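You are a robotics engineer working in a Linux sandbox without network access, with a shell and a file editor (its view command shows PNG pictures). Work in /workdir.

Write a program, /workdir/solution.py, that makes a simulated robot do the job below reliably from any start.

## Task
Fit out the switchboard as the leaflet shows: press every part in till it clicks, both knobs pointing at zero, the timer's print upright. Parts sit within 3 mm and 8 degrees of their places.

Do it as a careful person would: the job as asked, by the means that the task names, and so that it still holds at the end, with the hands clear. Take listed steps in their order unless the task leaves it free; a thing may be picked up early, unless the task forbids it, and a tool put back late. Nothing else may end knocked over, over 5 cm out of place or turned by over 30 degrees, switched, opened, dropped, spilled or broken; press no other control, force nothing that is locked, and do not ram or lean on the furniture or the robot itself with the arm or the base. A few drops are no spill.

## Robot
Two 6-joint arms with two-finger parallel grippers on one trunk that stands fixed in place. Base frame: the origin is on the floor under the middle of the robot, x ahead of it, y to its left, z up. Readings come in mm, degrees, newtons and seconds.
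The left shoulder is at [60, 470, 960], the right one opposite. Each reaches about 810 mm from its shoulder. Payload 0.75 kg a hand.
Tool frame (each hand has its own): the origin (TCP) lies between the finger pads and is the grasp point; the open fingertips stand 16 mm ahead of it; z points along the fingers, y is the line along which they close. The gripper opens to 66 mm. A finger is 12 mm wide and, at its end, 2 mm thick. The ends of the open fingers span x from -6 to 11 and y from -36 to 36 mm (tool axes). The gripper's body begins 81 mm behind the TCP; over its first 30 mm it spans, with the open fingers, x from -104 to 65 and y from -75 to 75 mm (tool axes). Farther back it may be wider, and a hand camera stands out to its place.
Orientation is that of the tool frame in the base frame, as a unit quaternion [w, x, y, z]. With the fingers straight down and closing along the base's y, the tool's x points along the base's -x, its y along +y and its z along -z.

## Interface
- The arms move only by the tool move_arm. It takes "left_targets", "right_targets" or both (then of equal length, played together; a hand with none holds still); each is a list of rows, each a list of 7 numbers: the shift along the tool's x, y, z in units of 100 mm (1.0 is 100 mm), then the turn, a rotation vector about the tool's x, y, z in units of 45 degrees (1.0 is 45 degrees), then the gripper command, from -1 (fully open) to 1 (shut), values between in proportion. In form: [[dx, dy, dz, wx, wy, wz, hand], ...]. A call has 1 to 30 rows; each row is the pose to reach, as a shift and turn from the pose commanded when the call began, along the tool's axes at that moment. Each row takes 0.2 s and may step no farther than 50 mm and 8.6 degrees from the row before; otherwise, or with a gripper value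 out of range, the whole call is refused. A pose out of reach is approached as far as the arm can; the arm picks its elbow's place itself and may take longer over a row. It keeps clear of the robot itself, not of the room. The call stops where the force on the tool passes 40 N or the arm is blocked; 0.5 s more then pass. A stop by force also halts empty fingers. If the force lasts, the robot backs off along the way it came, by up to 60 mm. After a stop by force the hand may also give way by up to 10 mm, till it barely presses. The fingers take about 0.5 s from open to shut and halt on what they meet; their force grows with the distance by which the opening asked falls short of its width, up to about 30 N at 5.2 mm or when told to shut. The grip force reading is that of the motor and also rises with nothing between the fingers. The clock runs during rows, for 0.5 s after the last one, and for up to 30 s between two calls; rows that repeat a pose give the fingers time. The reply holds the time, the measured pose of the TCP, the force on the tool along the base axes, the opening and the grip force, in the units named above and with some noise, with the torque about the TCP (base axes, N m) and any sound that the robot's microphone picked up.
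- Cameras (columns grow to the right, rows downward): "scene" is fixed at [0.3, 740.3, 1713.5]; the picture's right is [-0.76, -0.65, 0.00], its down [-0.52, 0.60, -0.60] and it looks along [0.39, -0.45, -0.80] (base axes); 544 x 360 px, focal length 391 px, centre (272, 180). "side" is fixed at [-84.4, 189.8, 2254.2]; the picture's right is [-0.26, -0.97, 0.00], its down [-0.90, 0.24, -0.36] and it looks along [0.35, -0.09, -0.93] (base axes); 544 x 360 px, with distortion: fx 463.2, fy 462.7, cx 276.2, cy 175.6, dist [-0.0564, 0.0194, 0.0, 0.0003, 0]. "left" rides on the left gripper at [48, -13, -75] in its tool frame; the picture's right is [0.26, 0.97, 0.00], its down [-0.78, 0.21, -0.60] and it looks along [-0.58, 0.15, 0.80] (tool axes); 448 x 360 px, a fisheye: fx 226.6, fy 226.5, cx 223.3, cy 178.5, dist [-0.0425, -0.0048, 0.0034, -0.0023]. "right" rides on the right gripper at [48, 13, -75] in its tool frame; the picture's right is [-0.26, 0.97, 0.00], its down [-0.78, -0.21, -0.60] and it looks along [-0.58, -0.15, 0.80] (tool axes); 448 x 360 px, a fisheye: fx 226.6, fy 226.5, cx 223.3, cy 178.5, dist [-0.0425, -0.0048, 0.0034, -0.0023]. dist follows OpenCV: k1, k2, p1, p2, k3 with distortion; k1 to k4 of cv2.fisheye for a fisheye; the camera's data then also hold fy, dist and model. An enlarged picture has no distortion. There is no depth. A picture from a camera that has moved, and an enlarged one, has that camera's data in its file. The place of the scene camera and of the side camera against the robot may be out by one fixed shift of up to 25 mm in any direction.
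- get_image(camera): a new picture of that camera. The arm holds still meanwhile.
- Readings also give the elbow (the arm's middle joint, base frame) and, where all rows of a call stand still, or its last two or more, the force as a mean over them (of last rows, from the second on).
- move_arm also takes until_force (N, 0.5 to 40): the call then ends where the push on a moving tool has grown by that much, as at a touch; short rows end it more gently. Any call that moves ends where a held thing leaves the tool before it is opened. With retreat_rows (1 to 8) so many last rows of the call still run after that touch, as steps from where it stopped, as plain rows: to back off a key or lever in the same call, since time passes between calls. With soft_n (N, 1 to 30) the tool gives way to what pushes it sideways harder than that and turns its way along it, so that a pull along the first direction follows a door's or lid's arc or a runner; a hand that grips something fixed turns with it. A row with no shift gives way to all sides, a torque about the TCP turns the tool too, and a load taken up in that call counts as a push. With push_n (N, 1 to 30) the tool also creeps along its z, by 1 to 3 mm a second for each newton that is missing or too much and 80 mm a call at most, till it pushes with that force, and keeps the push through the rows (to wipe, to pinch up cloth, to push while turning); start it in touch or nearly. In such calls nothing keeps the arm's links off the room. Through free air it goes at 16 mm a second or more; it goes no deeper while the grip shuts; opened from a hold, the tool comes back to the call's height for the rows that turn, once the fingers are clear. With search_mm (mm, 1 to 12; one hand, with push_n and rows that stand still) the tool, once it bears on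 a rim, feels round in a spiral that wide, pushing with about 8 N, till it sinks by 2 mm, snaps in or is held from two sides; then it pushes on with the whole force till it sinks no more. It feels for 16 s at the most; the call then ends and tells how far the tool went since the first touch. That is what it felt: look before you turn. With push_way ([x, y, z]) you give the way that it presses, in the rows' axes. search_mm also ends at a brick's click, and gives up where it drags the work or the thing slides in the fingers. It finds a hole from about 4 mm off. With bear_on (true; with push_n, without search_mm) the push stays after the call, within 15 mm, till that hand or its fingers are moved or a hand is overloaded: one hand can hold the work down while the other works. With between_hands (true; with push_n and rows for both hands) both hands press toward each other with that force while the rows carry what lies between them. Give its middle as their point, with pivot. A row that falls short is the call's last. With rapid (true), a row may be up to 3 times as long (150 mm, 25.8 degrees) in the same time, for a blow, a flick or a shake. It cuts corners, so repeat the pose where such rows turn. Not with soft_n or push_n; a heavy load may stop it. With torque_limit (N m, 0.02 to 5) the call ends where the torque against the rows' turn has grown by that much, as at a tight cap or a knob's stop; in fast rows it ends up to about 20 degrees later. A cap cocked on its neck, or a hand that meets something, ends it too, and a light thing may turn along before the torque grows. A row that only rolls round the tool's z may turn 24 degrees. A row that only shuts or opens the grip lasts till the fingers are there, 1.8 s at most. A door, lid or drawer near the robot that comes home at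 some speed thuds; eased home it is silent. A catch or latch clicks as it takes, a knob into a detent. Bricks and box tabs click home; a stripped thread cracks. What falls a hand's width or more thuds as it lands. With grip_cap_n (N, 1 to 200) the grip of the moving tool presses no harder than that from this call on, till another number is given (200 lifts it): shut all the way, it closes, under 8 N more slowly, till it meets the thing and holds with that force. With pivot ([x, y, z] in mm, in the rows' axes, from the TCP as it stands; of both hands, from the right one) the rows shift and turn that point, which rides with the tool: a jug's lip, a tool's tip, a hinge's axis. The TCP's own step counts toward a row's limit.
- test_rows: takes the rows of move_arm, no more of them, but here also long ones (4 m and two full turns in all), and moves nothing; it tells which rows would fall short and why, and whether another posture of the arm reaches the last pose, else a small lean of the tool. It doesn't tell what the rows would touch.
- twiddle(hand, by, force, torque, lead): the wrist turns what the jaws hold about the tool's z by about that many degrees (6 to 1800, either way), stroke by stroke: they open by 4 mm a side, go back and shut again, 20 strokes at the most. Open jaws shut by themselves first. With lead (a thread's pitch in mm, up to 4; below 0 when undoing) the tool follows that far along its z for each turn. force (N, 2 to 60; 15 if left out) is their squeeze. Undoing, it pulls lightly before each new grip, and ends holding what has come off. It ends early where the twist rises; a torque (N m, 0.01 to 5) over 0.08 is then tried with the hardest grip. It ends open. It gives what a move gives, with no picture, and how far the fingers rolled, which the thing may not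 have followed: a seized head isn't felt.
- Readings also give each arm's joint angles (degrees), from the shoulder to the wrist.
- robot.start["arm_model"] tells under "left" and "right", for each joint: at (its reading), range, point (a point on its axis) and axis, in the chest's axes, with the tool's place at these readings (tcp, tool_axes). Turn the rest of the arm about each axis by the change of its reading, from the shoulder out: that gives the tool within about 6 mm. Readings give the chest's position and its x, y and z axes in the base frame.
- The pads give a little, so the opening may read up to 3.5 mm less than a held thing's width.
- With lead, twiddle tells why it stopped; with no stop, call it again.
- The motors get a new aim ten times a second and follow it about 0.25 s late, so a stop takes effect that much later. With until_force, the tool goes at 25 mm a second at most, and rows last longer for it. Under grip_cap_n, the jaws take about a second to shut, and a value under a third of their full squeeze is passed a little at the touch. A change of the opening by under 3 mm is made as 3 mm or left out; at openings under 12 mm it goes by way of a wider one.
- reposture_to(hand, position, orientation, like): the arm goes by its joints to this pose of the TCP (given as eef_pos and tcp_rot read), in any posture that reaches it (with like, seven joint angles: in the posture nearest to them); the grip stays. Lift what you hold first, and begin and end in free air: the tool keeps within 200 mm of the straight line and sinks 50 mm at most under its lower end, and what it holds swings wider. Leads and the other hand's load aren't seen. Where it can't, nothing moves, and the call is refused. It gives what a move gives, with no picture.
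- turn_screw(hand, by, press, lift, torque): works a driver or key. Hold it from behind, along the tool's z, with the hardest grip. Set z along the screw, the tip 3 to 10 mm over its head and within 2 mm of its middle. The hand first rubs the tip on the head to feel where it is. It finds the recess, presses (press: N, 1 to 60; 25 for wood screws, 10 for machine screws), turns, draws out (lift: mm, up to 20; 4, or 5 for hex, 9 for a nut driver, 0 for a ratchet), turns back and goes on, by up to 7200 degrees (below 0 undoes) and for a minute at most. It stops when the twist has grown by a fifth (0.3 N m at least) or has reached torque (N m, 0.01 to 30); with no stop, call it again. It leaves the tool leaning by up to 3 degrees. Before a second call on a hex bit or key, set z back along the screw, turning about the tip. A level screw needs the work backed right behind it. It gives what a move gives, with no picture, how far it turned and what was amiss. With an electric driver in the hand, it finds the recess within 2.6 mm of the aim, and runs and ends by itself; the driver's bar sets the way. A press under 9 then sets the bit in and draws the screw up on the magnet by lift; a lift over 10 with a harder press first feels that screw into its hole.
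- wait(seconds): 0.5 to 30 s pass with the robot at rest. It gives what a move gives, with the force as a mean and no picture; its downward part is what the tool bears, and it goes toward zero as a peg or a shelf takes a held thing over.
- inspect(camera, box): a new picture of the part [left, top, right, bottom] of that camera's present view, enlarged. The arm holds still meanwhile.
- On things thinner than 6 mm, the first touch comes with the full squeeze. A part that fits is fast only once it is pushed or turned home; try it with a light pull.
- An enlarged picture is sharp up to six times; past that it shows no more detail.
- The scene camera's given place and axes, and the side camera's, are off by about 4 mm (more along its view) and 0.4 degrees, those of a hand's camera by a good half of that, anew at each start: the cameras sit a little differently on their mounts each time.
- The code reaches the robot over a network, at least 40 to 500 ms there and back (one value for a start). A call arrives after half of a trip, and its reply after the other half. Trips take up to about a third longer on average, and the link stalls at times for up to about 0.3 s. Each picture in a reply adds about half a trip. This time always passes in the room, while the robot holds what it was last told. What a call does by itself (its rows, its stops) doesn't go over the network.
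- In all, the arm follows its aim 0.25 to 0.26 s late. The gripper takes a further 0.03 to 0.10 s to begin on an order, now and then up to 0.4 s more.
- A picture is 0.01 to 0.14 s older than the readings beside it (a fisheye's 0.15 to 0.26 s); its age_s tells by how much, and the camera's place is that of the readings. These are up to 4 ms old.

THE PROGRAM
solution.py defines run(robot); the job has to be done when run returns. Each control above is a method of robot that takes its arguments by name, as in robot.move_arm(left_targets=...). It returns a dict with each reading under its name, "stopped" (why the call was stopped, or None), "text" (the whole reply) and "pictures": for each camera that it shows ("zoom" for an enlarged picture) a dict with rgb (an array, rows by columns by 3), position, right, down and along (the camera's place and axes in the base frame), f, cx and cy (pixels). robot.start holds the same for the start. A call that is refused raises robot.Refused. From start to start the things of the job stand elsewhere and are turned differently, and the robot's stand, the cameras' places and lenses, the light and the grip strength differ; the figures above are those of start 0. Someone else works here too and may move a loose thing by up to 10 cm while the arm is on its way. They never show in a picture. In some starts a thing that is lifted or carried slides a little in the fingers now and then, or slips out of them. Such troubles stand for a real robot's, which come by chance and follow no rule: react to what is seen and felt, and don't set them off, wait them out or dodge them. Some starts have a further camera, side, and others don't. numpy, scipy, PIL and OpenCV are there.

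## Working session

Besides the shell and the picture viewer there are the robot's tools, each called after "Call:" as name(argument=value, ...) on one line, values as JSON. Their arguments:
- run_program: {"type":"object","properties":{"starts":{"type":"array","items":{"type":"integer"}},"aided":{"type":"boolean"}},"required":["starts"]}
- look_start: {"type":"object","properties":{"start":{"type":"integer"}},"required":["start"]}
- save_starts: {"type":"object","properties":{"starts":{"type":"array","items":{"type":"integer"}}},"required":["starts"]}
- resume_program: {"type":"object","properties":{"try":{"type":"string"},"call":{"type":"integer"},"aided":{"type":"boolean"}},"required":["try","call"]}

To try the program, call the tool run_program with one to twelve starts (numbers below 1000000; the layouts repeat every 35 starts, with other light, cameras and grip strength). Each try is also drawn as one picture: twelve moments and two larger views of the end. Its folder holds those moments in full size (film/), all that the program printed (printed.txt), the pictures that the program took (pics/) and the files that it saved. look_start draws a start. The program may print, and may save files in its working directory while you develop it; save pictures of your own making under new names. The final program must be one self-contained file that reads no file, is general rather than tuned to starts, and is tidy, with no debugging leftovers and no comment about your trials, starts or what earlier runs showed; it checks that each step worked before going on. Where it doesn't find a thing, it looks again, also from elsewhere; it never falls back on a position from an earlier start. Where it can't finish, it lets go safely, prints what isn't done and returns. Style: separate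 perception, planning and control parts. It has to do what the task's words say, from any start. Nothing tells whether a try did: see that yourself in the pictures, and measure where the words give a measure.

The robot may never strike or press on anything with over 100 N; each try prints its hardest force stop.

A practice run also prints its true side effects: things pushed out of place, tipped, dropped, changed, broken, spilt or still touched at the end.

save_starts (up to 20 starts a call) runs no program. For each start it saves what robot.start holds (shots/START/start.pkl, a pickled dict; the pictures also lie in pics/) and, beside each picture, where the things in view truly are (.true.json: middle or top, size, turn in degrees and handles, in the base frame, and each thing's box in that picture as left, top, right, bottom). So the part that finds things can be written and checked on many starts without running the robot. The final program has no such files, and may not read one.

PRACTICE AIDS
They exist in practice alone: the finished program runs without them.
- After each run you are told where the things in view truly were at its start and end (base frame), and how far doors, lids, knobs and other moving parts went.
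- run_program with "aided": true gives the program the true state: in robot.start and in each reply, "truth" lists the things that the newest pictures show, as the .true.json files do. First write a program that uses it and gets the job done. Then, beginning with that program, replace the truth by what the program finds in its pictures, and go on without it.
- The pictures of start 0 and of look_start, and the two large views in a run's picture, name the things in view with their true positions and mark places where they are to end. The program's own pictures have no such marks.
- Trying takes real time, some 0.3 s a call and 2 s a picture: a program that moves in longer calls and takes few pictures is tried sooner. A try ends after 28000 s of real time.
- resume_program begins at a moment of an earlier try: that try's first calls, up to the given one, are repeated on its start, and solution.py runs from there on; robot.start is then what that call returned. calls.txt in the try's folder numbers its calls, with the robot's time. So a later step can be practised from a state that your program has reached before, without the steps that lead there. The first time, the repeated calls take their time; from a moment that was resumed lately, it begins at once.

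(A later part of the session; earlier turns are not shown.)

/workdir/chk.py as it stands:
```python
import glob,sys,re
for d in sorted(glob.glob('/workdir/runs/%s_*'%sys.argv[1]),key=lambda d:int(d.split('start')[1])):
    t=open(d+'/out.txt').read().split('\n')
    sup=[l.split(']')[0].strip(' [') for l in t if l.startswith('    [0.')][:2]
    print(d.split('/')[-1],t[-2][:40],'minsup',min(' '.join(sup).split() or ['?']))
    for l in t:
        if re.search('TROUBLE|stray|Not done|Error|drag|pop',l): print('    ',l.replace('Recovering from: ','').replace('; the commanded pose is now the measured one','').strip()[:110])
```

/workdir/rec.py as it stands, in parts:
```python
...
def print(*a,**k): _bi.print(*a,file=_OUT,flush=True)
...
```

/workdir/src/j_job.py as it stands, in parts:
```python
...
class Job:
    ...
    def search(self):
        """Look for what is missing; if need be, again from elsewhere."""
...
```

Call:
run_program(starts=[146,147,153,157,158,160,161,166,167,172,173,174], aided=true)

```text
start 146: the program ran to its end; ended at 1024 s after 705 calls; force stops 0; side effects: none; picture: runs/035_start146/film.png
truly, at the start (base frame, mm): porcelain fuse middle [486.0, 209.0, 752.0], turned 49.0 degrees; porcelain fuse middle [446.0, 309.0, 752.0], turned -119.0 degrees; small fuse middle [322.0, 283.0, 750.0], turned 58.0 degrees; relay middle [609.0, -455.0, 751.0], turned 0.0 degrees; relay middle [454.0, -319.0, 751.0], turned 87.0 degrees; timer middle [324.0, -313.0, 762.0], turned 53.0 degrees; red lamp lens middle [417.0, 233.0, 750.0], turned -155.0 degrees; yellow lamp lens middle [703.0, 133.0, 750.0], turned 166.0 degrees; green lamp lens middle [585.0, 355.0, 750.0], turned 51.0 degrees; heat knob middle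 [547.0, -285.0, 750.0], turned 179.0 degrees; heat knob middle [436.0, -405.0, 750.0], turned -107.0 degrees
truly, at the end (base frame, mm): porcelain fuse middle [510.0, 20.0, 802.0], turned 90.0 degrees; porcelain fuse middle [510.0, 80.0, 803.0], turned 90.0 degrees; small fuse middle [510.0, -40.0, 802.0], turned 90.0 degrees; relay middle [510.0, -144.0, 808.0], turned -90.0 degrees; relay middle [510.0, -94.0, 808.0], turned -90.0 degrees; timer middle [410.0, -180.0, 811.0], turned -90.0 degrees; red lamp lens middle [405.0, 80.0, 795.0], turned -67.0 degrees; yellow lamp lens middle [405.0, 32.0, 795.0], turned 122.0 degrees; green lamp lens middle [405.0, -16.0, 795.0], turned -23.0 degrees; heat knob middle [405.0, -123.0, 793.0], turned -90.0 degrees; heat knob middle [405.0, -67.0, 793.0], turned -90.0 degrees
truly, parts that move: light switch rocker turns from -7 (shut) to 7 (open) degrees: 7 at the start, 7 to 7 on the way, 7 at the end

start 147: the program ran to its end; ended at 1343 s after 753 calls; force stops 0; side effects: none; picture: runs/035_start147/film.png
truly, at the start (base frame, mm): porcelain fuse middle [292.0, -71.0, 752.0], turned -150.0 degrees; porcelain fuse middle [371.0, 132.0, 752.0], turned -176.0 degrees; small fuse middle [303.0, 67.0, 750.0], turned 155.0 degrees; relay middle [619.0, -494.0, 751.0], turned -4.0 degrees; relay middle [614.0, -270.0, 751.0], turned 168.0 degrees; timer middle [321.0, -469.0, 762.0], turned 70.0 degrees; red lamp lens middle [610.0, 129.0, 750.0], turned 51.0 degrees; yellow lamp lens middle [598.0, 11.0, 750.0], turned -91.0 degrees; green lamp lens middle [448.0, 184.0, 750.0], turned -170.0 degrees; heat knob middle [399.0, -386.0, 750.0], turned 165.0 degrees; heat knob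 middle [399.0, -515.0, 750.0], turned 63.0 degrees
truly, at the end (base frame, mm): porcelain fuse middle [510.0, -80.0, 802.0], turned -90.0 degrees; porcelain fuse middle [510.0, -20.0, 802.0], turned 90.0 degrees; small fuse middle [510.0, -140.0, 802.0], turned -90.0 degrees; relay middle [510.0, -195.0, 808.0], turned -89.0 degrees; relay middle [510.0, -245.0, 808.0], turned -90.0 degrees; timer middle [410.0, -280.0, 811.0], turned -89.0 degrees; red lamp lens middle [405.0, -20.0, 795.0], turned 34.0 degrees; yellow lamp lens middle [405.0, -68.0, 795.0], turned 117.0 degrees; green lamp lens middle [405.0, -116.0, 795.0], turned -121.0 degrees; heat knob middle [405.0, -223.0, 793.0], turned -92.0 degrees; heat knob middle [405.0, -167.0, 793.0], turned -90.0 degrees

start 153: the program ran to its end; ended at 1412 s after 784 calls; force stops 0; side effects: none; picture: runs/035_start153/film.png
truly, at the start (base frame, mm): porcelain fuse middle [560.0, 199.0, 752.0], turned 149.0 degrees; porcelain fuse middle [429.0, 117.0, 752.0], turned -158.0 degrees; small fuse middle [282.0, -108.0, 750.0], turned 180.0 degrees; relay middle [480.0, -491.0, 751.0], turned 149.0 degrees; relay middle [313.0, -426.0, 751.0], turned -7.0 degrees; timer middle [388.0, -393.0, 762.0], turned 23.0 degrees; red lamp lens middle [608.0, -84.0, 750.0], turned 84.0 degrees; yellow lamp lens middle [335.0, 172.0, 750.0], turned 146.0 degrees; green lamp lens middle [522.0, 108.0, 750.0], turned -81.0 degrees; heat knob middle [600.0, -252.0, 750.0], turned 153.0 degrees; heat knob middle [614.0, -352.0, 750.0], turned -46.0 degrees; switchboard leaflet middle [754.0, -194.0, 873.0], turned -90.0 degrees
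truly, at the end (base frame, mm): porcelain fuse middle [510.0, -80.0, 802.0], turned -90.0 degrees; porcelain fuse middle [510.0, -19.0, 803.0], turned 90.0 degrees; small fuse middle [510.0, -140.0, 802.0], turned -90.0 degrees; relay middle [510.0, -195.0, 808.0], turned -90.0 degrees; relay middle [510.0, -245.0, 808.0], turned -89.0 degrees; timer middle [410.0, -280.0, 811.0], turned -90.0 degrees; red lamp lens middle [405.0, -20.0, 795.0], turned 83.0 degrees; yellow lamp lens middle [405.0, -68.0, 795.0], turned -127.0 degrees; green lamp lens middle [405.0, -116.0, 795.0], turned -70.0 degrees; heat knob middle [405.0, -223.0, 793.0], turned -90.0 degrees; heat knob middle [405.0, -167.0, 793.0], turned -88.0 degrees

start 157: the program ran to its end; ended at 975 s after 581 calls; force stops 0; side effects: none; picture: runs/035_start157/film.png
truly, at the start (base frame, mm): porcelain fuse middle [341.0, 231.0, 752.0], turned 89.0 degrees; porcelain fuse middle [456.0, 205.0, 752.0], turned 142.0 degrees; small fuse middle [383.0, 340.0, 750.0], turned 161.0 degrees; relay middle [628.0, -241.0, 751.0], turned -22.0 degrees; relay middle [566.0, -248.0, 751.0], turned 154.0 degrees; timer middle [346.0, -276.0, 762.0], turned -141.0 degrees; red lamp lens middle [501.0, 280.0, 750.0], turned 87.0 degrees; yellow lamp lens middle [538.0, 334.0, 750.0], turned 167.0 degrees; green lamp lens middle [321.0, 175.0, 750.0], turned 68.0 degrees; heat knob middle [523.0, -324.0, 750.0], turned 136.0 degrees; heat knob middle [508.0, -413.0, 750.0], turned 51.0 degrees
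truly, at the end (base frame, mm): porcelain fuse middle [510.0, 80.0, 802.0], turned 91.0 degrees; porcelain fuse middle [510.0, 21.0, 802.0], turned 90.0 degrees; small fuse middle [510.0, -39.0, 802.0], turned 90.0 degrees; relay middle [510.0, -94.0, 808.0], turned -90.0 degrees; relay middle [510.0, -145.0, 808.0], turned -90.0 degrees; timer middle [410.0, -180.0, 811.0], turned -90.0 degrees; red lamp lens middle [405.0, 80.0, 795.0], turned -78.0 degrees; yellow lamp lens middle [405.0, 32.0, 795.0], turned -13.0 degrees; green lamp lens middle [405.0, -16.0, 795.0], turned 172.0 degrees; heat knob middle [405.0, -123.0, 793.0], turned -89.0 degrees; heat knob middle [405.0, -67.0, 793.0], turned -89.0 degrees

start 158: the program ran to its end; ended at 1022 s after 626 calls; force stops 0; side effects: none; picture: runs/035_start158/film.png
truly, at the start (base frame, mm): porcelain fuse middle [399.0, 238.0, 752.0], turned -19.0 degrees; porcelain fuse middle [655.0, 147.0, 752.0], turned 61.0 degrees; small fuse middle [480.0, 278.0, 750.0], turned 29.0 degrees; relay middle [408.0, -319.0, 751.0], turned 68.0 degrees; relay middle [430.0, -244.0, 751.0], turned -86.0 degrees; timer middle [504.0, -408.0, 762.0], turned -112.0 degrees; red lamp lens middle [531.0, 368.0, 750.0], turned -33.0 degrees; yellow lamp lens middle [355.0, 83.0, 750.0], turned 70.0 degrees; green lamp lens middle [385.0, 397.0, 750.0], turned -149.0 degrees; heat knob middle [653.0, -191.0, 750.0], turned -145.0 degrees; heat knob middle [599.0, -297.0, 750.0], turned -30.0 degrees
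truly, at the end (base frame, mm): porcelain fuse middle [560.0, 71.0, 802.0], turned 90.0 degrees; porcelain fuse middle [560.0, 131.0, 802.0], turned 90.0 degrees; small fuse middle [560.0, 11.0, 802.0], turned 90.0 degrees; relay middle [560.0, -94.0, 808.0], turned -90.0 degrees; relay middle [560.0, -45.0, 808.0], turned -89.0 degrees; timer middle [460.0, -130.0, 811.0], turned -90.0 degrees; red lamp lens middle [455.0, 130.0, 795.0], turned 87.0 degrees; yellow lamp lens middle [455.0, 82.0, 795.0], turned 82.0 degrees; green lamp lens middle [455.0, 34.0, 795.0], turned -57.0 degrees; heat knob middle [455.0, -73.0, 793.0], turned -91.0 degrees; heat knob middle [455.0, -17.0, 793.0], turned -90.0 degrees

start 160: the program ran to its end; ended at 1104 s after 680 calls; force stops 0; side effects: none; picture: runs/035_start160/film.png
truly, at the start (base frame, mm): porcelain fuse middle [310.0, 110.0, 752.0], turned 126.0 degrees; porcelain fuse middle [493.0, 326.0, 752.0], turned -10.0 degrees; small fuse middle [631.0, 234.0, 750.0], turned -95.0 degrees; relay middle [602.0, 7.0, 751.0], turned 134.0 degrees; relay middle [609.0, -231.0, 751.0], turned -168.0 degrees; timer middle [289.0, -272.0, 762.0], turned 68.0 degrees; red lamp lens middle [309.0, 331.0, 750.0], turned -49.0 degrees; yellow lamp lens middle [348.0, 387.0, 750.0], turned -64.0 degrees; green lamp lens middle [564.0, 159.0, 750.0], turned 31.0 degrees; heat knob middle [576.0, -285.0, 750.0], turned -111.0 degrees; heat knob middle [575.0, -350.0, 750.0], turned -17.0 degrees; switchboard leaflet middle [762.0, -87.0, 873.0], turned -87.0 degrees
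truly, at the end (base frame, mm): porcelain fuse middle [510.0, 20.0, 802.0], turned 90.0 degrees; porcelain fuse middle [510.0, 80.0, 802.0], turned 90.0 degrees; small fuse middle [510.0, -39.0, 802.0], turned 90.0 degrees; relay middle [510.0, -145.0, 808.0], turned 90.0 degrees; relay middle [510.0, -95.0, 808.0], turned -90.0 degrees; timer middle [410.0, -180.0, 811.0], turned -90.0 degrees; red lamp lens middle [405.0, 80.0, 795.0], turned 176.0 degrees; yellow lamp lens middle [405.0, 32.0, 795.0], turned -20.0 degrees; green lamp lens middle [405.0, -16.0, 795.0], turned 16.0 degrees; heat knob middle [405.0, -123.0, 793.0], turned -91.0 degrees; heat knob middle [405.0, -67.0, 793.0], turned -90.0 degrees

start 161: the program ran to its end; ended at 1095 s after 719 calls; force stops 0; side effects: none; picture: runs/035_start161/film.png
truly, at the start (base frame, mm): porcelain fuse middle [660.0, 373.0, 752.0], turned -12.0 degrees; porcelain fuse middle [300.0, 355.0, 752.0], turned 157.0 degrees; small fuse middle [298.0, 106.0, 750.0], turned 14.0 degrees; relay middle [293.0, -55.0, 751.0], turned -49.0 degrees; relay middle [533.0, -333.0, 751.0], turned 0.0 degrees; timer middle [380.0, -247.0, 762.0], turned -25.0 degrees; red lamp lens middle [374.0, 280.0, 750.0], turned 8.0 degrees; yellow lamp lens middle [480.0, 282.0, 750.0], turned 47.0 degrees; green lamp lens middle [610.0, 57.0, 750.0], turned -78.0 degrees; heat knob middle [466.0, -184.0, 750.0], turned 166.0 degrees; heat knob middle [534.0, -192.0, 750.0], turned 157.0 degrees
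truly, at the end (base frame, mm): porcelain fuse middle [510.0, 180.0, 803.0], turned 90.0 degrees; porcelain fuse middle [510.0, 120.0, 802.0], turned 90.0 degrees; small fuse middle [510.0, 60.0, 802.0], turned 90.0 degrees; relay middle [510.0, -45.0, 808.0], turned -90.0 degrees; relay middle [510.0, 5.0, 808.0], turned -90.0 degrees; timer middle [410.0, -80.0, 811.0], turned -90.0 degrees; red lamp lens middle [405.0, 180.0, 795.0], turned -97.0 degrees; yellow lamp lens middle [405.0, 132.0, 795.0], turned 179.0 degrees; green lamp lens middle [405.0, 84.0, 795.0], turned -95.0 degrees; heat knob middle [405.0, -23.0, 793.0], turned -90.0 degrees; heat knob middle [405.0, 33.0, 793.0], turned -91.0 degrees

start 166: the program ran to its end; ended at 1070 s after 594 calls; force stops 0; side effects: none; picture: runs/035_start166/film.png
truly, at the start (base frame, mm): porcelain fuse middle [433.0, 325.0, 752.0], turned 57.0 degrees; porcelain fuse middle [313.0, 197.0, 752.0], turned -130.0 degrees; small fuse middle [588.0, 337.0, 750.0], turned 170.0 degrees; relay middle [627.0, -41.0, 751.0], turned -99.0 degrees; relay middle [436.0, -349.0, 751.0], turned 131.0 degrees; timer middle [359.0, -260.0, 762.0], turned -93.0 degrees; red lamp lens middle [381.0, 257.0, 750.0], turned -115.0 degrees; yellow lamp lens middle [607.0, 203.0, 750.0], turned -125.0 degrees; green lamp lens middle [393.0, 391.0, 750.0], turned 107.0 degrees; heat knob middle [418.0, -178.0, 750.0], turned 148.0 degrees; heat knob middle [479.0, -253.0, 750.0], turned -138.0 degrees
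truly, at the end (base frame, mm): porcelain fuse middle [510.0, 180.0, 802.0], turned 91.0 degrees; porcelain fuse middle [510.0, 121.0, 802.0], turned 90.0 degrees; small fuse middle [510.0, 60.0, 802.0], turned 90.0 degrees; relay middle [510.0, 5.0, 808.0], turned -90.0 degrees; relay middle [510.0, -44.0, 808.0], turned -90.0 degrees; timer middle [410.0, -80.0, 811.0], turned -90.0 degrees; red lamp lens middle [405.0, 180.0, 795.0], turned 18.0 degrees; yellow lamp lens middle [405.0, 132.0, 795.0], turned 129.0 degrees; green lamp lens middle [405.0, 84.0, 795.0], turned -149.0 degrees; heat knob middle [405.0, -23.0, 793.0], turned -90.0 degrees; heat knob middle [405.0, 33.0, 793.0], turned -90.0 degrees

start 167: the program ran to its end; ended at 858 s after 598 calls; force stops 0; side effects: none; picture: runs/035_start167/film.png
truly, at the start (base frame, mm): porcelain fuse middle [439.0, 314.0, 752.0], turned -4.0 degrees; porcelain fuse middle [634.0, 300.0, 752.0], turned 101.0 degrees; small fuse middle [588.0, 201.0, 750.0], turned 137.0 degrees; relay middle [668.0, -132.0, 751.0], turned -10.0 degrees; relay middle [429.0, -395.0, 751.0], turned -30.0 degrees; timer middle [351.0, -254.0, 762.0], turned -174.0 degrees; red lamp lens middle [392.0, 209.0, 750.0], turned 55.0 degrees; yellow lamp lens middle [370.0, 406.0, 750.0], turned -104.0 degrees; green lamp lens middle [536.0, 339.0, 750.0], turned -154.0 degrees; heat knob middle [437.0, -315.0, 750.0], turned -119.0 degrees; heat knob middle [640.0, -375.0, 750.0], turned -9.0 degrees
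truly, at the end (base frame, mm): porcelain fuse middle [560.0, 70.0, 803.0], turned 90.0 degrees; porcelain fuse middle [560.0, 130.0, 802.0], turned 90.0 degrees; small fuse middle [560.0, 10.0, 802.0], turned 90.0 degrees; relay middle [560.0, -94.0, 808.0], turned -90.0 degrees; relay middle [560.0, -45.0, 808.0], turned -89.0 degrees; timer middle [460.0, -130.0, 811.0], turned -90.0 degrees; red lamp lens middle [455.0, 130.0, 795.0], turned -48.0 degrees; yellow lamp lens middle [455.0, 82.0, 795.0], turned 120.0 degrees; green lamp lens middle [455.0, 34.0, 795.0], turned 144.0 degrees; heat knob middle [455.0, -17.0, 793.0], turned -90.0 degrees; heat knob middle [455.0, -73.0, 793.0], turned -90.0 degrees

start 172: the program ran to its end; ended at 1062 s after 639 calls; force stops 0; side effects: none; picture: runs/035_start172/film.png
truly, at the start (base frame, mm): porcelain fuse middle [296.0, 441.0, 752.0], turned -149.0 degrees; porcelain fuse middle [498.0, 434.0, 752.0], turned -52.0 degrees; small fuse middle [347.0, 361.0, 750.0], turned 50.0 degrees; relay middle [537.0, 15.0, 751.0], turned -110.0 degrees; relay middle [385.0, -182.0, 751.0], turned -12.0 degrees; timer middle [382.0, -285.0, 762.0], turned 23.0 degrees; red lamp lens middle [586.0, 229.0, 750.0], turned -141.0 degrees; yellow lamp lens middle [372.0, 435.0, 750.0], turned -13.0 degrees; green lamp lens middle [536.0, 311.0, 750.0], turned -66.0 degrees; heat knob middle [461.0, -193.0, 750.0], turned 129.0 degrees; heat knob middle [504.0, -307.0, 750.0], turned -84.0 degrees; switchboard leaflet middle [719.0, 114.0, 873.0], turned -91.0 degrees
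truly, at the end (base frame, mm): porcelain fuse middle [460.0, 171.0, 802.0], turned 90.0 degrees; porcelain fuse middle [460.0, 230.0, 802.0], turned 90.0 degrees; small fuse middle [460.0, 110.0, 802.0], turned 90.0 degrees; relay middle [460.0, 5.0, 808.0], turned 90.0 degrees; relay middle [460.0, 55.0, 808.0], turned -90.0 degrees; timer middle [360.0, -30.0, 811.0], turned -90.0 degrees; red lamp lens middle [355.0, 230.0, 795.0], turned -51.0 degrees; yellow lamp lens middle [355.0, 182.0, 795.0], turned 17.0 degrees; green lamp lens middle [355.0, 134.0, 795.0], turned -153.0 degrees; heat knob middle [355.0, 83.0, 793.0], turned -90.0 degrees; heat knob middle [355.0, 27.0, 793.0], turned -90.0 degrees
truly, parts that move: light switch rocker turns from -7 (shut) to 7 (open) degrees: 7 at the start, 7 to 7 on the way, 7 at the end

start 173: the program ran to its end; ended at 954 s after 593 calls; force stops 0; side effects: none; picture: runs/035_start173/film.png
truly, at the start (base frame, mm): porcelain fuse middle [346.0, 242.0, 752.0], turned 29.0 degrees; porcelain fuse middle [585.0, 130.0, 752.0], turned -136.0 degrees; small fuse middle [561.0, 228.0, 750.0], turned 12.0 degrees; relay middle [706.0, -449.0, 751.0], turned 99.0 degrees; relay middle [320.0, -428.0, 751.0], turned 27.0 degrees; timer middle [519.0, -453.0, 762.0], turned -150.0 degrees; red lamp lens middle [508.0, 202.0, 750.0], turned 94.0 degrees; yellow lamp lens middle [298.0, 135.0, 750.0], turned -145.0 degrees; green lamp lens middle [600.0, -269.0, 750.0], turned 83.0 degrees; heat knob middle [608.0, -345.0, 750.0], turned -130.0 degrees; heat knob middle [744.0, -353.0, 750.0], turned 98.0 degrees; switchboard leaflet middle [781.0, -101.0, 873.0], turned -90.0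 degrees
truly, at the end (base frame, mm): porcelain fuse middle [510.0, -20.0, 802.0], turned 90.0 degrees; porcelain fuse middle [510.0, -81.0, 802.0], turned -90.0 degrees; small fuse middle [510.0, -140.0, 802.0], turned -90.0 degrees; relay middle [510.0, -244.0, 808.0], turned -90.0 degrees; relay middle [510.0, -195.0, 808.0], turned -90.0 degrees; timer middle [410.0, -280.0, 811.0], turned -90.0 degrees; red lamp lens middle [405.0, -20.0, 795.0], turned 19.0 degrees; yellow lamp lens middle [405.0, -68.0, 795.0], turned -57.0 degrees; green lamp lens middle [405.0, -116.0, 795.0], turned -141.0 degrees; heat knob middle [405.0, -167.0, 793.0], turned -90.0 degrees; heat knob middle [405.0, -223.0, 793.0], turned -90.0 degrees

start 174: the program ran to its end; ended at 882 s after 616 calls; force stops 0; side effects: none; picture: runs/035_start174/film.png
truly, at the start (base frame, mm): porcelain fuse middle [355.0, -7.0, 752.0], turned 168.0 degrees; porcelain fuse middle [732.0, 293.0, 752.0], turned -2.0 degrees; small fuse middle [660.0, 328.0, 750.0], turned -110.0 degrees; relay middle [529.0, -413.0, 751.0], turned 11.0 degrees; relay middle [551.0, -322.0, 751.0], turned 133.0 degrees; timer middle [366.0, -316.0, 762.0], turned 26.0 degrees; red lamp lens middle [472.0, 411.0, 750.0], turned -169.0 degrees; yellow lamp lens middle [349.0, 261.0, 750.0], turned 19.0 degrees; green lamp lens middle [572.0, 366.0, 750.0], turned -4.0 degrees; heat knob middle [449.0, -232.0, 750.0], turned 23.0 degrees; heat knob middle [612.0, -378.0, 750.0], turned 90.0 degrees
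truly, at the end (base frame, mm): porcelain fuse middle [560.0, 131.0, 802.0], turned 90.0 degrees; porcelain fuse middle [560.0, 71.0, 802.0], turned 90.0 degrees; small fuse middle [560.0, 10.0, 802.0], turned 90.0 degrees; relay middle [560.0, -94.0, 808.0], turned -89.0 degrees; relay middle [560.0, -44.0, 808.0], turned -89.0 degrees; timer middle [460.0, -130.0, 811.0], turned -90.0 degrees; red lamp lens middle [455.0, 130.0, 795.0], turned 102.0 degrees; yellow lamp lens middle [455.0, 82.0, 795.0], turned -72.0 degrees; green lamp lens middle [455.0, 34.0, 795.0], turned -80.0 degrees; heat knob middle [455.0, -17.0, 793.0], turned -90.0 degrees; heat knob middle [455.0, -73.0, 793.0], turned -90.0 degrees
```

```bash
cd /workdir; python3 chk.py 035; grep -h "Recovering" runs/035_*/out.txt | cut -c1-150; for s in 147 153; do echo $s; grep "==" runs/035_start$s/out.txt | cut -c1-110; done
```

```text
035_start146 calls 705 robot time 1024.0 real 839 cpu minsup 0.6
     TROUBLE c336
     TROUBLE c376
     TROUBLE c418
     TROUBLE c474
     TROUBLE c560
035_start147 calls 753 robot time 1342.8 real 1057 cp minsup 0.6
     TROUBLE c493
     TROUBLE c601
     heard pop
035_start153 calls 784 robot time 1411.6 real 1090 cp minsup 0.6
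     TROUBLE c193
035_start157 calls 581 robot time 975.0 real 773 cpu  minsup 0.6
035_start158 calls 626 robot time 1021.6 real 840 cpu minsup 0.6
     TROUBLE c214
035_start160 calls 680 robot time 1104.0 real 913 cpu minsup 0.7
     == relay left stops 1 rough drag  cost 2.9 width 0 z [ 0.1  0.8 -0.6] t=171
035_start161 calls 719 robot time 1095.0 real 917 cpu minsup 0.6
     TROUBLE c98
     TROUBLE c115
     TROUBLE c160
035_start166 calls 594 robot time 1070.2 real 861 cpu minsup 0.6
     TROUBLE c115
035_start167 calls 598 robot time 857.8 real 739 cpu  minsup 0.6
     TROUBLE c427
035_start172 calls 639 robot time 1061.6 real 876 cpu minsup 0.6
     TROUBLE c302
035_start173 calls 593 robot time 954.3 real 825 cpu  minsup 0.6
     TROUBLE c415
035_start174 calls 616 robot time 881.8 real 763 cpu  minsup 0.6
     TROUBLE c406
Recovering from: the part isn't where it was
Recovering from: stopped in row 5 (right hand): the held thing left the tool; the commanded pose is now the measured one
Recovering from: the part isn't held as it should be
Recovering from: stopped in row 6 (right hand): the held thing left the tool; the commanded pose is now the measured one
Recovering from: the hand doesn't get to the part
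Recovering from: the part doesn't go in
Recovering from: the part lies wrongly in the fingers
Recovering from: stopped in row 6 (right hand): the held thing left the tool; the commanded pose is now the measured one
Recovering from: the part isn't where it was
Recovering from: the hand doesn't get to the part
Recovering from: the hand doesn't get to the part
Recovering from: the part lies wrongly in the fingers
Recovering from: the part isn't where it was
Recovering from: the part isn't where it was
Recovering from: the part lies wrongly in the fingers
Recovering from: the part isn't where it was
Recovering from: the part isn't where it was
147
== yellow lens left stops 1 rough   cost 9.7 width 22 z [ 0.3 -0.7 -0.6] t=182
== porcelain fuse left stops 0    cost 3.0 width 58 z [-0.   0.8 -0.7] t=235
== porcelain fuse right stops 1    cost 7.9 width 58 z [-0.  1. -0.] t=293
== porcelain fuse right stops 0    cost 2.8 width 58 z [-0.   0.7 -0.8] t=343
== small fuse left stops 1    cost 6.5 width 44 z [-0.  1. -0.] t=394
== small fuse right stops 0    cost 3.3 width 44 z [-0.   0.7 -0.7] t=439
== relay right stops 1    cost 5.1 width 29 z [-0.   1.   0.3] t=507
== relay right stops 0    cost 1.7 width 29 z [-0.   0.7 -0.7] t=547
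== relay right stops 1    cost 5.7 width 29 z [-0.   1.  -0.3] t=613
== relay right stops 0    cost 1.7 width 29 z [-0.   0.7 -0.7] t=652
== timer right stops 0    cost 1.9 width 45 z [-0.   0.8 -0.6] t=708
== red lens left stops 0    cost 1.2 width 23 z [ 0.4 -0.2 -0.9] t=759
== red lens left stops 0    cost 1.3 width 23 z [ 0.4 -0.1 -0.9] t=937
== yellow lens left stops 0    cost 0.9 width 23 z [ 0.4  0.2 -0.9] t=995
== green lens left stops 0    cost 1.7 width 23 z [-0.3 -0.5 -0.8] t=1057
== green lens left stops 0    cost 1.6 width 23 z [ 0.1  0.6 -0.8] t=1121
== knob right stops 0    cost -0.5 width 28 z [ 0. -0. -1.] t=1227
== knob right stops 0    cost 0.7 width 28 z [-0.1 -0.4 -0.9] t=1278
153
== red lens right stops 1 rough   cost 1.6 width 22 z [ 0.5 -0.  -0.9] t=209
== porcelain fuse left stops 0    cost 2.9 width 58 z [-0.   0.8 -0.7] t=267
== porcelain fuse left stops 1    cost 10.1 width 58 z [-0.   1.  -0.3] t=329
== porcelain fuse right stops 0    cost 4.6 width 58 z [-0.   0.7 -0.7] t=381
== porcelain fuse left stops 1    cost 9.9 width 58 z [-0.  1. -0.] t=431
== porcelain fuse right stops 0    cost 4.6 width 58 z [-0.   0.7 -0.8] t=478
== porcelain fuse left stops 1    cost 9.9 width 58 z [-0.  1. -0.] t=491
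== porcelain fuse right stops 0    cost 4.7 width 58 z [-0.   0.7 -0.8] t=544
== porcelain fuse left stops 1    cost 9.9 width 58 z [-0.  1. -0.] t=557
== porcelain fuse right stops 0    cost 4.5 width 58 z [-0.   0.7 -0.8] t=611
== porcelain fuse left stops 1    cost 9.9 width 58 z [-0.  1. -0.] t=625
== porcelain fuse right stops 0    cost 4.8 width 58 z [-0.   0.7 -0.8] t=674
== small fuse right stops 1    cost 6.1 width 44 z [-0.  1. -0.] t=733
== small fuse right stops 0    cost 2.6 width 44 z [-0.   0.7 -0.7] t=780
== relay right stops 1    cost 4.9 width 29 z [-0.  1. -0.] t=831
== relay right stops 0    cost 1.8 width 29 z [-0.   0.7 -0.7] t=874
== relay right stops 1    cost 5.2 width 29 z [-0.  1. -0.] t=928
== relay right stops 0    cost 1.7 width 29 z [-0.   0.7 -0.7] t=974
== timer right stops 1    cost 4.9 width 45 z [-0.  1. -0.] t=1028
== timer right stops 0    cost 1.8 width 45 z [-0.   0.7 -0.7] t=1067
== red lens right stops 0    cost -0.3 width 23 z [-0.1  0.1 -1. ] t=1116
== yellow lens left stops 0    cost 0.8 width 23 z [-0.4 -0.2 -0.9] t=1174
== green lens left stops 0    cost 1.8 width 23 z [ 0.1 -0.6 -0.8] t=1236
== knob right stops 0    cost -0.2 width 28 z [ 0.1 -0.2 -1. ] t=1302
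== knob right stops 0    cost 1.8 width 28 z [ 0. -0. -1.] t=1355
```

View /workdir/runs/035_start153/film.png

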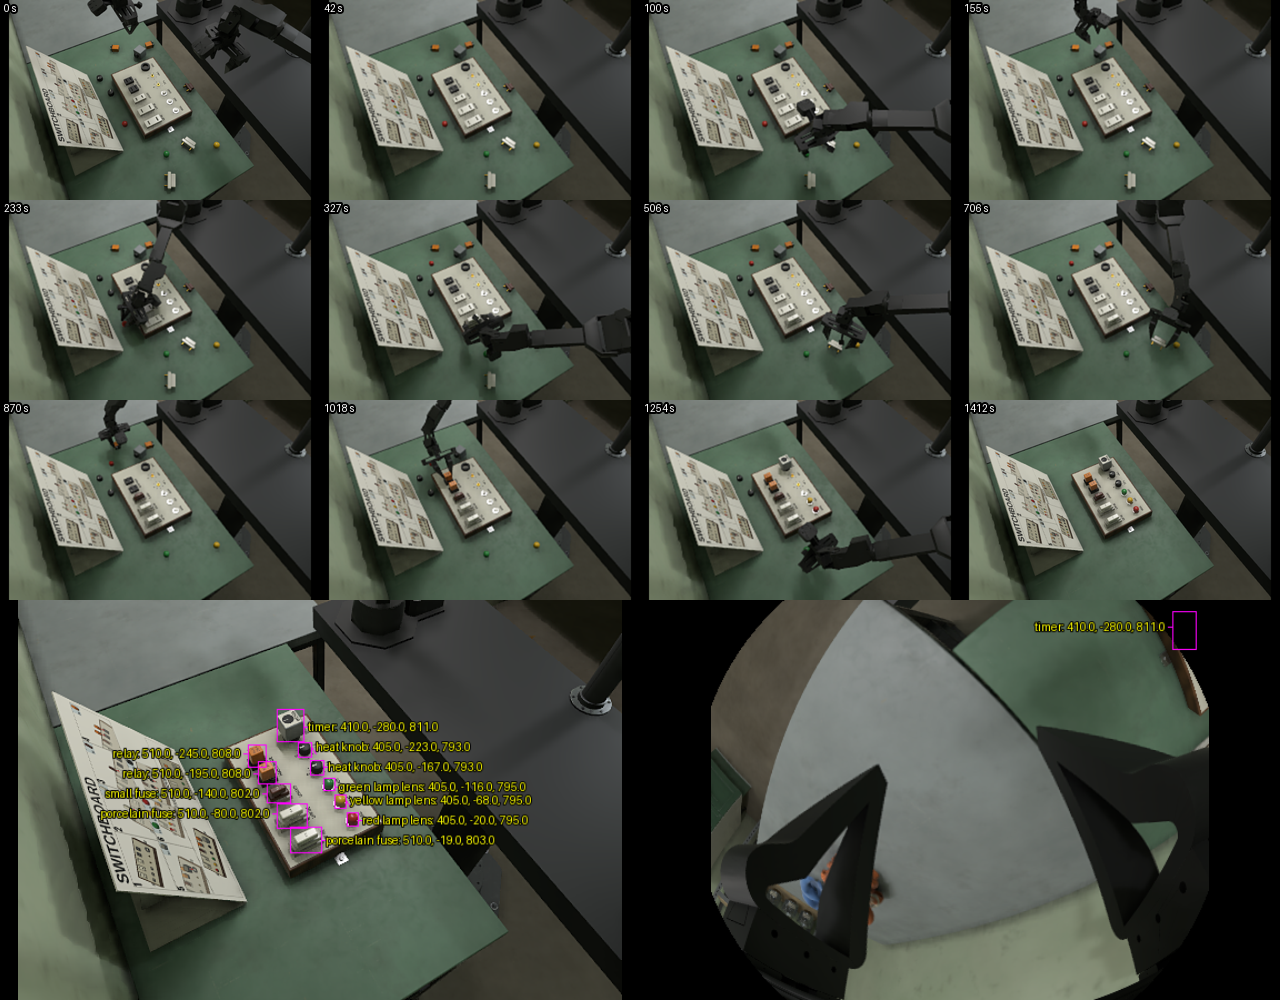

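```bash
cd /workdir && awk '/t=329/,/t=733/' runs/035_start153/out.txt | cut -c1-170 | head -90
```

```text
== porcelain fuse left stops 1    cost 10.1 width 58 z [-0.   1.  -0.3] t=329
[25 c152]    see 0.90 [-0.1  0.9 -2.8] 0.5 err [ 8.3 -4.6 -2.7] tilt 89/90
    at pick [-0.8  0.2 -1.1] [-0.9 -0.1 -4.3]
    width 57.2 58
[26 c163]    held 57.2 0.89 [-0.2 -0.2  0.  -0.2  0.   0.1]
[27 c165]    held 57.2 0.88 [0. 0. 0. 0. 0. 0.]
[28 c167]    held 57.2 0.85 [0. 0. 0. 0. 0. 0.]
    put [-2.3  0.5 -1.5] [-1.4  1.5  6.8]
    put [-2.2  0.3 -1.6] [-3.7  4.4  9.8]
    put [-2.  -0.1 -1.6] [-5.2  5.3 11.5]
== porcelain fuse right stops 0    cost 4.6 width 58 z [-0.   0.7 -0.7] t=381
[29 c180]    see 0.84 [-1.  -0.8 -0.4] 1.5 err [ 6.2 -5.1 -0.4] tilt 91/90
    at pick [-0.8  0.4  0.4] [ -4.9 -14.3   5.2]
    width 57.2 58
[30 c192]    held 57.2 0.72 [-0.3  0.   0.4  0.7  0.1 -0.1]
       []
  TROUBLE c193 
Recovering from: stopped in row 6 (right hand): the held thing left the tool; the commanded pose is now the measured one
[31 c199]  study yellow lens left [342.6 167.1 749.6] 0.83 err [ 8.6 -5.1 -1.6] tilt 0/0 True
[32 c201]  study porcelain fuse left [403.2 137.1 752.3] 0.77 err [ 8.  -5.3 -2.3] tilt 100/101 True
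== porcelain fuse left stops 1    cost 9.9 width 58 z [-0.  1. -0.] t=431
[33 c203]    see 0.76 [-1.8 -0.1 -2. ] 0.9 err [ 6.2 -5.3 -2.2] tilt 100/101
    at pick [ 1.3 -0.  -0.5] [ 1.5 -1.6  2.7]
    width 57.2 58
[34 c215]    held 57.2 0.84 [0.1 0.4 0.1 0.2 0.  0.8]
[35 c217]    held 57.2 0.90 [0. 0. 0. 0. 0. 0.]
[36 c219]    held 57.2 0.86 [0. 0. 0. 0. 0. 0.]
    put [ 1.6  1.3 -1.8] [-2.   4.1  8.2]
    put [ 1.9  0.9 -1.9] [-3.6  4.4  9.3]
    put [ 2.5  0.1 -2.1] [-2.6  2.9 11.9]
== porcelain fuse right stops 0    cost 4.6 width 58 z [-0.   0.7 -0.8] t=478
[37 c235]    see 0.88 [-1.6 -0.7  2.8] 10.5 err [ 6.5 -5.2  0.5] tilt 100/101
== porcelain fuse left stops 1    cost 9.9 width 58 z [-0.  1. -0.] t=491
[38 c238]    see 0.78 [ 0.4 -1.  -1.9] 0.5 err [ 6.8 -6.1 -2.4] tilt 100/101
    at pick [ 1.  -0.5  0.8] [-2.6  4.   3. ]
    width 57.2 58
[39 c249]    held 57.2 0.80 [ 0.1  0.2  0.4 -0.2  0.1  0.4]
[40 c251]    held 57.2 0.87 [0. 0. 0. 0. 0. 0.]
[41 c253]    held 57.2 0.84 [0. 0. 0. 0. 0. 0.]
    put [-1.5  0.6 -1.6] [-7.   7.2  4.5]
    put [-1.1  0.1 -1.8] [-7.   6.6  6.4]
    put [-1.  -0.5 -1.8] [-9.5  7.5  9.3]
== porcelain fuse right stops 0    cost 4.7 width 58 z [-0.   0.7 -0.8] t=544
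[42 c267]    see 0.88 [-1.9 -1.   2.7] 10.5 err [ 5.9 -4.4  0.3] tilt 100/101
== porcelain fuse left stops 1    cost 9.9 width 58 z [-0.  1. -0.] t=557
[43 c270]    see 0.77 [ 0.1 -1.  -1.9] 0.7 err [ 5.9 -5.4 -2.3] tilt 100/101
    at pick [ 0.5  1.9 -3. ] [ 3.7 -2.8 -5.1]
    width 57.2 58
[44 c281]    held 57.2 0.79 [ 0.2  0.   0.9  0.1 -0.2  0.2]
[45 c283]    held 57.2 0.91 [0. 0. 0. 0. 0. 0.]
[46 c285]    held 57.2 0.87 [0. 0. 0. 0. 0. 0.]
    put [-0.8 -0.4 -1.8] [-7.   6.7  3.4]
    put [-0.1 -1.4 -2. ] [-5.6  5.   6.4]
    put [ 0.2 -1.6 -2. ] [-8.8  7.9  8.5]
== porcelain fuse right stops 0    cost 4.5 width 58 z [-0.   0.7 -0.8] t=611
      travel miss [-0.3  2.2 -0.6 -0.1 -0.3 -0.6]
[47 c301]    see 0.89 [-2.  -1.3  2.5] 10.3 err [ 6.  -4.3  0.3] tilt 100/101
== porcelain fuse left stops 1    cost 9.9 width 58 z [-0.  1. -0.] t=625
[48 c304]    see 0.77 [-0.  -0.7 -1.7] 0.6 err [ 6.  -4.9 -2.1] tilt 100/101
    at pick [-0.4  0.1 -1. ] [-6.6  6.3  3.3]
    width 57.2 58
[49 c314]    held 57.2 0.79 [ 0.2  0.2  0.   0.1 -0.1  0.6]
[50 c316]    held 57.2 0.91 [0. 0. 0. 0. 0. 0.]
[51 c318]    held 57.2 0.88 [0. 0. 0. 0. 0. 0.]
    put [-2.2  1.6 -1.6] [-7.1  6.6  5.5]
    put [-1.5  1.1 -1.8] [-7.5  4.6  6.9]
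    put [-0.7  0.3 -2. ] [-2.6  3.2  9.5]
== porcelain fuse right stops 0    cost 4.8 width 58 z [-0.   0.7 -0.8] t=674
[52 c331]    see 0.89 [0.2 0.4 0.7] 0.8 err [ 6.3 -4.3  0.8] tilt 89/90
    at pick [-0.4  0.1 -0.5] [ -6.2 -13.5   5.1]
    width 57.2 58
[53 c342]    held 57.2 0.81 [ 0.2 -0.   0.3 -0.5 -0.1 -0.1]
[54 c344]    held 57.2 0.75 [0. 0. 0. 0. 0. 0.]
[55 c346]    held 57.2 0.51 [0. 0. 0. 0. 0. 0.]
[56 c350]    held 57.2 0.50 [0. 0. 0. 0. 0. 0.]
    board 0.54 [-1.5 -0.  -1.1  0.3  0.  -0. ]
    over [-0.6  0.5  3.2]
    down [-0.8 -0.4 -2.3] [ 1.2 -0.6  3.3]
    trial 5/0 [-0.4 -0.7 -4.8] [-6.7 -2.8  5.6]
    trial 9/0 [-0.3 -0.6 -8.2] [-7.7 -2.8 10.6]
[57 c356]    held 57.2 0.55 [0. 0. 0. 0. 0. 0.]
    stands [-0.2 -0.7  3.6 -0.  -0.1  0.1]
      heard snap
    push 12 [-0.6  0.2  0.1] [-3.8 -1.8 13.8]
== small fuse right stops 1    cost 6.1 width 44 z [-0.  1. -0.] t=733
```

```bash
cd /workdir && grep -n -B8 -A10 "TROUBLE" runs/035_start146/out.txt | cut -c1-170 | head -120
```

```text
144-[58 c328]    held 27.8 0.80 [0. 0. 0. 0. 0. 0.]
145-    stands [0.2 0.2 5.3 0.1 0.2 0.4]
146-    push 12 [-0.1 -0.1  4.2] [-0.5 -3.2 19.3]
147-    push 16 [-0.2 -0.1  4. ] [-5.9 -4.6 21.4]
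148-      heard snap
149-    push 20 [-0.2 -0.1  0.2] [-5.5 -4.3 24. ]
150-== timer right stops 1    cost 5.1 width 45 z [-0.  1. -0.] t=529
151-[59 c336]    see 0.06 [ -4.6 -33.9  -0.9] 2.0 err [-13.7  45.2  -0.6] tilt 89/90
152:  TROUBLE c336 
153-Recovering from: the part isn't where it was
154-[60 c339]  study timer right [ 319.4 -311.6  762.6] 0.07 err [-52.5 100.2   1. ] tilt 89/90 False
155-[61 c359]  study timer right [ 320.5 -398.6  762.5] 0.78 err [-4.1  2.4  0.6] tilt 89/90 False
156-[62 c361]  study timer right [ 324.9 -388.6  762.4] 0.85 err [-3.7  1.9  1.1] tilt 89/90 True
157-== timer right stops 1    cost 5.2 width 45 z [-0.   1.   0.3] t=575
158-[63 c363]    see 0.89 [ 0.4 -0.1 -0.2] 0.4 err [-3.4  1.9  0.3] tilt 89/90
159-    at pick [-0.7 -0.7  0.1] [0.1 0.5 3. ]
160-    width 44.2 45
161-[64 c373]    held 44.2 0.81 [ 0.3 -0.7  0.4  0.2 -0.3 -0. ]
162-[65 c375]    held 44.2 0.87 [0. 0. 0. 0. 0. 0.]
163-       []
164:  TROUBLE c376 
165-Recovering from: stopped in row 5 (right hand): the held thing left the tool; the commanded pose is now the measured one
166-[66 c380]  study knob right [ 544.1 -283.   750. ] 0.76 err [-3.4  1.6  0.2] tilt 0/0 True
167-[67 c382]  study knob right [ 434.1 -402.1  750.1] 0.68 err [-4.   1.4 -0.4] tilt 0/0 True
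168-[68 c384]  study timer right [ 501.  -401.7  763.1] 0.05 err [ 73.8 -32.4   0.2] tilt 90/90 False
169-      travel miss [ 0.  -2.2  2.2  0.1 -1.2 -0.2]
170-[69 c405]  study timer right [ 390.4 -393.2  762.5] 0.83 err [-3.5  1.9  0.8] tilt 89/90 False
171-[70 c407]  study timer right [ 392.5 -382.1  762.6] 0.85 err [-4.5  1.4  0.8] tilt 90/90 True
172-== timer right stops 1    cost 5.1 width 45 z [1. 0. 0.] t=640
173-[71 c409]    see 0.85 [ 1.  -0.  -0.3] 1.5 err [-3.7  1.4  1. ] tilt 89/90
174-    at pick [-0.1  0.7  0.9] [0.8 0.6 3. ]
175-    width 44.2 45
176-[72 c416]    held 44.2 0.86 [-0.1 -0.1  0.3 -0.1  0.   0.1]
177-[73 c418]    held 44.2 0.25 [11.4 -0.   3.2  0.   1.5 -0. ]
178:  TROUBLE c418 
179-Recovering from: the part isn't held as it should be
180-[74 c431]  study knob right [ 439.  -405.6  749.9] 0.63 err [-3.   2.4 -0. ] tilt 0/0 True
181-[75 c433]  study knob right [ 440.  -404.6  750. ] 0.62 err [-3.3  2.8  0.5] tilt 0/0 True
182-[76 c435]  study timer right [ 395.6 -383.9  762.7] 0.81 err [-3.7  2.   1.4] tilt 89/90 False
183-[77 c437]  study timer right [ 396.3 -380.   762.4] 0.84 err [-3.6  2.   1.4] tilt 90/90 True
184-== timer right stops 1    cost 7.1 width 56 z [ 1. -0.  0.] t=684
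185-[78 c439]    see 0.77 [-0.6  0.4 -0.5] 1.2 err [-4.2  2.4  0.9] tilt 89/90
186-    at pick [0.5 0.1 0.1] [0.5 0.5 3. ]
187-    width 55.2 55.5
188-[79 c450]    held 55.2 0.67 [-0.2  0.4  0.3  0.2  0.2  0.4]
--
190-[81 c454]    held 55.2 0.74 [0. 0. 0. 0. 0. 0.]
191-    put [-0.3  1.3  0.8] [-9.6 -3.6  8.5]
192-== timer right stops 0    cost 2.0 width 45 z [ 0.8  0.  -0.7] t=715
193-[82 c464]    see 0.82 [0.6 0.1 0.3] 0.9 err [-3.2  2.3  1.2] tilt 89/90
194-    at pick [-0.7 -0.9 -0.9] [-1.1 -0.9  3.2]
195-    width 44.2 45
196-[83 c473]    held 44.2 0.86 [-0.5  0.   1.1  0.2 -0.2 -0.1]
197-       []
198:  TROUBLE c474 
199-Recovering from: stopped in row 6 (right hand): the held thing left the tool; the commanded pose is now the measured one
200-[84 c478]  study knob right [ 543.6 -283.4  750. ] 0.77 err [-3.3  1.7 -0.2] tilt 0/0 True
201-[85 c480]  study knob right [ 439.7 -404.2  749.8] 0.75 err [-3.3  1.8 -0.1] tilt 1/0 True
202-[86 c482]  study timer right [ 428.9 -317.6  762.9] 0.82 err [-3.1  2.9  1.2] tilt 89/90 True
203-== timer right stops 0    cost 3.6 width 45 z [ 0.8  0.  -0.6] t=745
204-[87 c484]    see 0.77 [-0.1 -0.9 -0.2] 0.3 err [-3.1  2.   0.6] tilt 89/90
205-    at pick [-0.1  0.4 -0.8] [-7.5 -0.4  1.7]
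206-    width 44.2 45
207-[88 c495]    held 44.2 0.86 [-0.6 -0.1 -0.5  0.4  0.2 -0.2]
208-[89 c497]    held 44.2 0.92 [0. 0. 0. 0. 0. 0.]
--
234-    trial 5/0 [-0.1  0.2 -8.1] [1.3 1.8 4.7]
235-[99 c545]    held 21.8 0.67 [0. 0. 0. 0. 0. 0.]
236-    stands [ 0.2  0.2  1.8 -0.2 -0.2  0.1]
237-      heard snap
238-    push 12 [ 0.8 -0.2 -0.2] [-1.4  4.4 17.7]
239-== yellow lens left stops 0    cost 4.6 width 23 z [ 0.6 -0.3 -0.7] t=826
240-[100 c551]    see 0.90 [1.6 2.5 0.6] 0.4 err [-4.8  3.9  0.3] tilt 0/0
241-    at pick [-3.8 -1.7 -3. ] [-11.6   4.5   4. ]
242:  TROUBLE c560 
243-Recovering from: the hand doesn't get to the part
244-[101 c563]  study yellow lens left [698.2 136.9 749.6] 0.86 err [-6.5  2.1  0.2] tilt 0/0 True
245-== yellow lens left stops 0    cost 7.0 width 23 z [ 0.5 -0.5 -0.7] t=848
246-      travel miss [ 0.1 -2.3  2.9  1.3 -1.2 -1.4]
247-[102 c566]    see 0.87 [ 0.7 -0.1  2.7] 0.2 err [-5.7  2.   2.4] tilt 0/0
248-    at pick [ 0.3 -0.   0.4] [-14.8   5.9   5.1]
249-    width 21.8 23
250-[103 c577]    held 21.8 0.68 [-0.8 -0.1 -1.9 -0.2  0.8  0. ]
251-[104 c579]    held 21.8 0.88 [0. 0. 0. 0. 0. 0.]
252-[105 c581]    held 21.8 0.67 [0. 0. 0. 0. 0. 0.]
```

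```bash
cd /workdir && python3 - <<'E'
import glob,re,numpy as np,collections
C=collections.Counter()
for f in sorted(glob.glob('runs/029_*/out.txt')+glob.glob('runs/03[0-5]_*/out.txt')):
    L=open(f).read().split('\n')
    idx=[i for i,l in enumerate(L) if '== ' in l]
    for a,b in zip(idx,idx[1:]):
        m=re.search(r'== (.*?) (left|right) stops (\d)',L[a]); n=re.search(r'== (.*?) (left|right) stops (\d)',L[b])
        if m and n and m.group(1)==n.group(1) and int(m.group(3))>0 and 'rough' not in L[a] and any(' put ' in x for x in L[a:b]) and not any('TROUBLE' in x or 'study' in x for x in L[a:b]):
            s=[x for x in L[b:b+3] if ' see ' in x]
            if s:
                k=re.search(r'\] ([\d.]+) err.*tilt (\d+)/(\d+)',s[0])
                if k: C[m.group(1),round(int(k.group(3))/10)*10,float(k.group(1))>7]+=1
for k in sorted(C): print(k,C[k])
E
```

```text
('knob', 0, False) 16
('knob', 0, True) 1
('porcelain fuse', 0, False) 4
('porcelain fuse', 90, False) 20
('porcelain fuse', 100, False) 41
('porcelain fuse', 100, True) 5
('relay', 0, False) 7
('relay', 90, False) 91
('small fuse', 0, False) 4
('small fuse', 90, False) 44
('small fuse', 100, False) 1
('small fuse', 100, True) 6
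('timer', 90, False) 19
('timer', 90, True) 2
```

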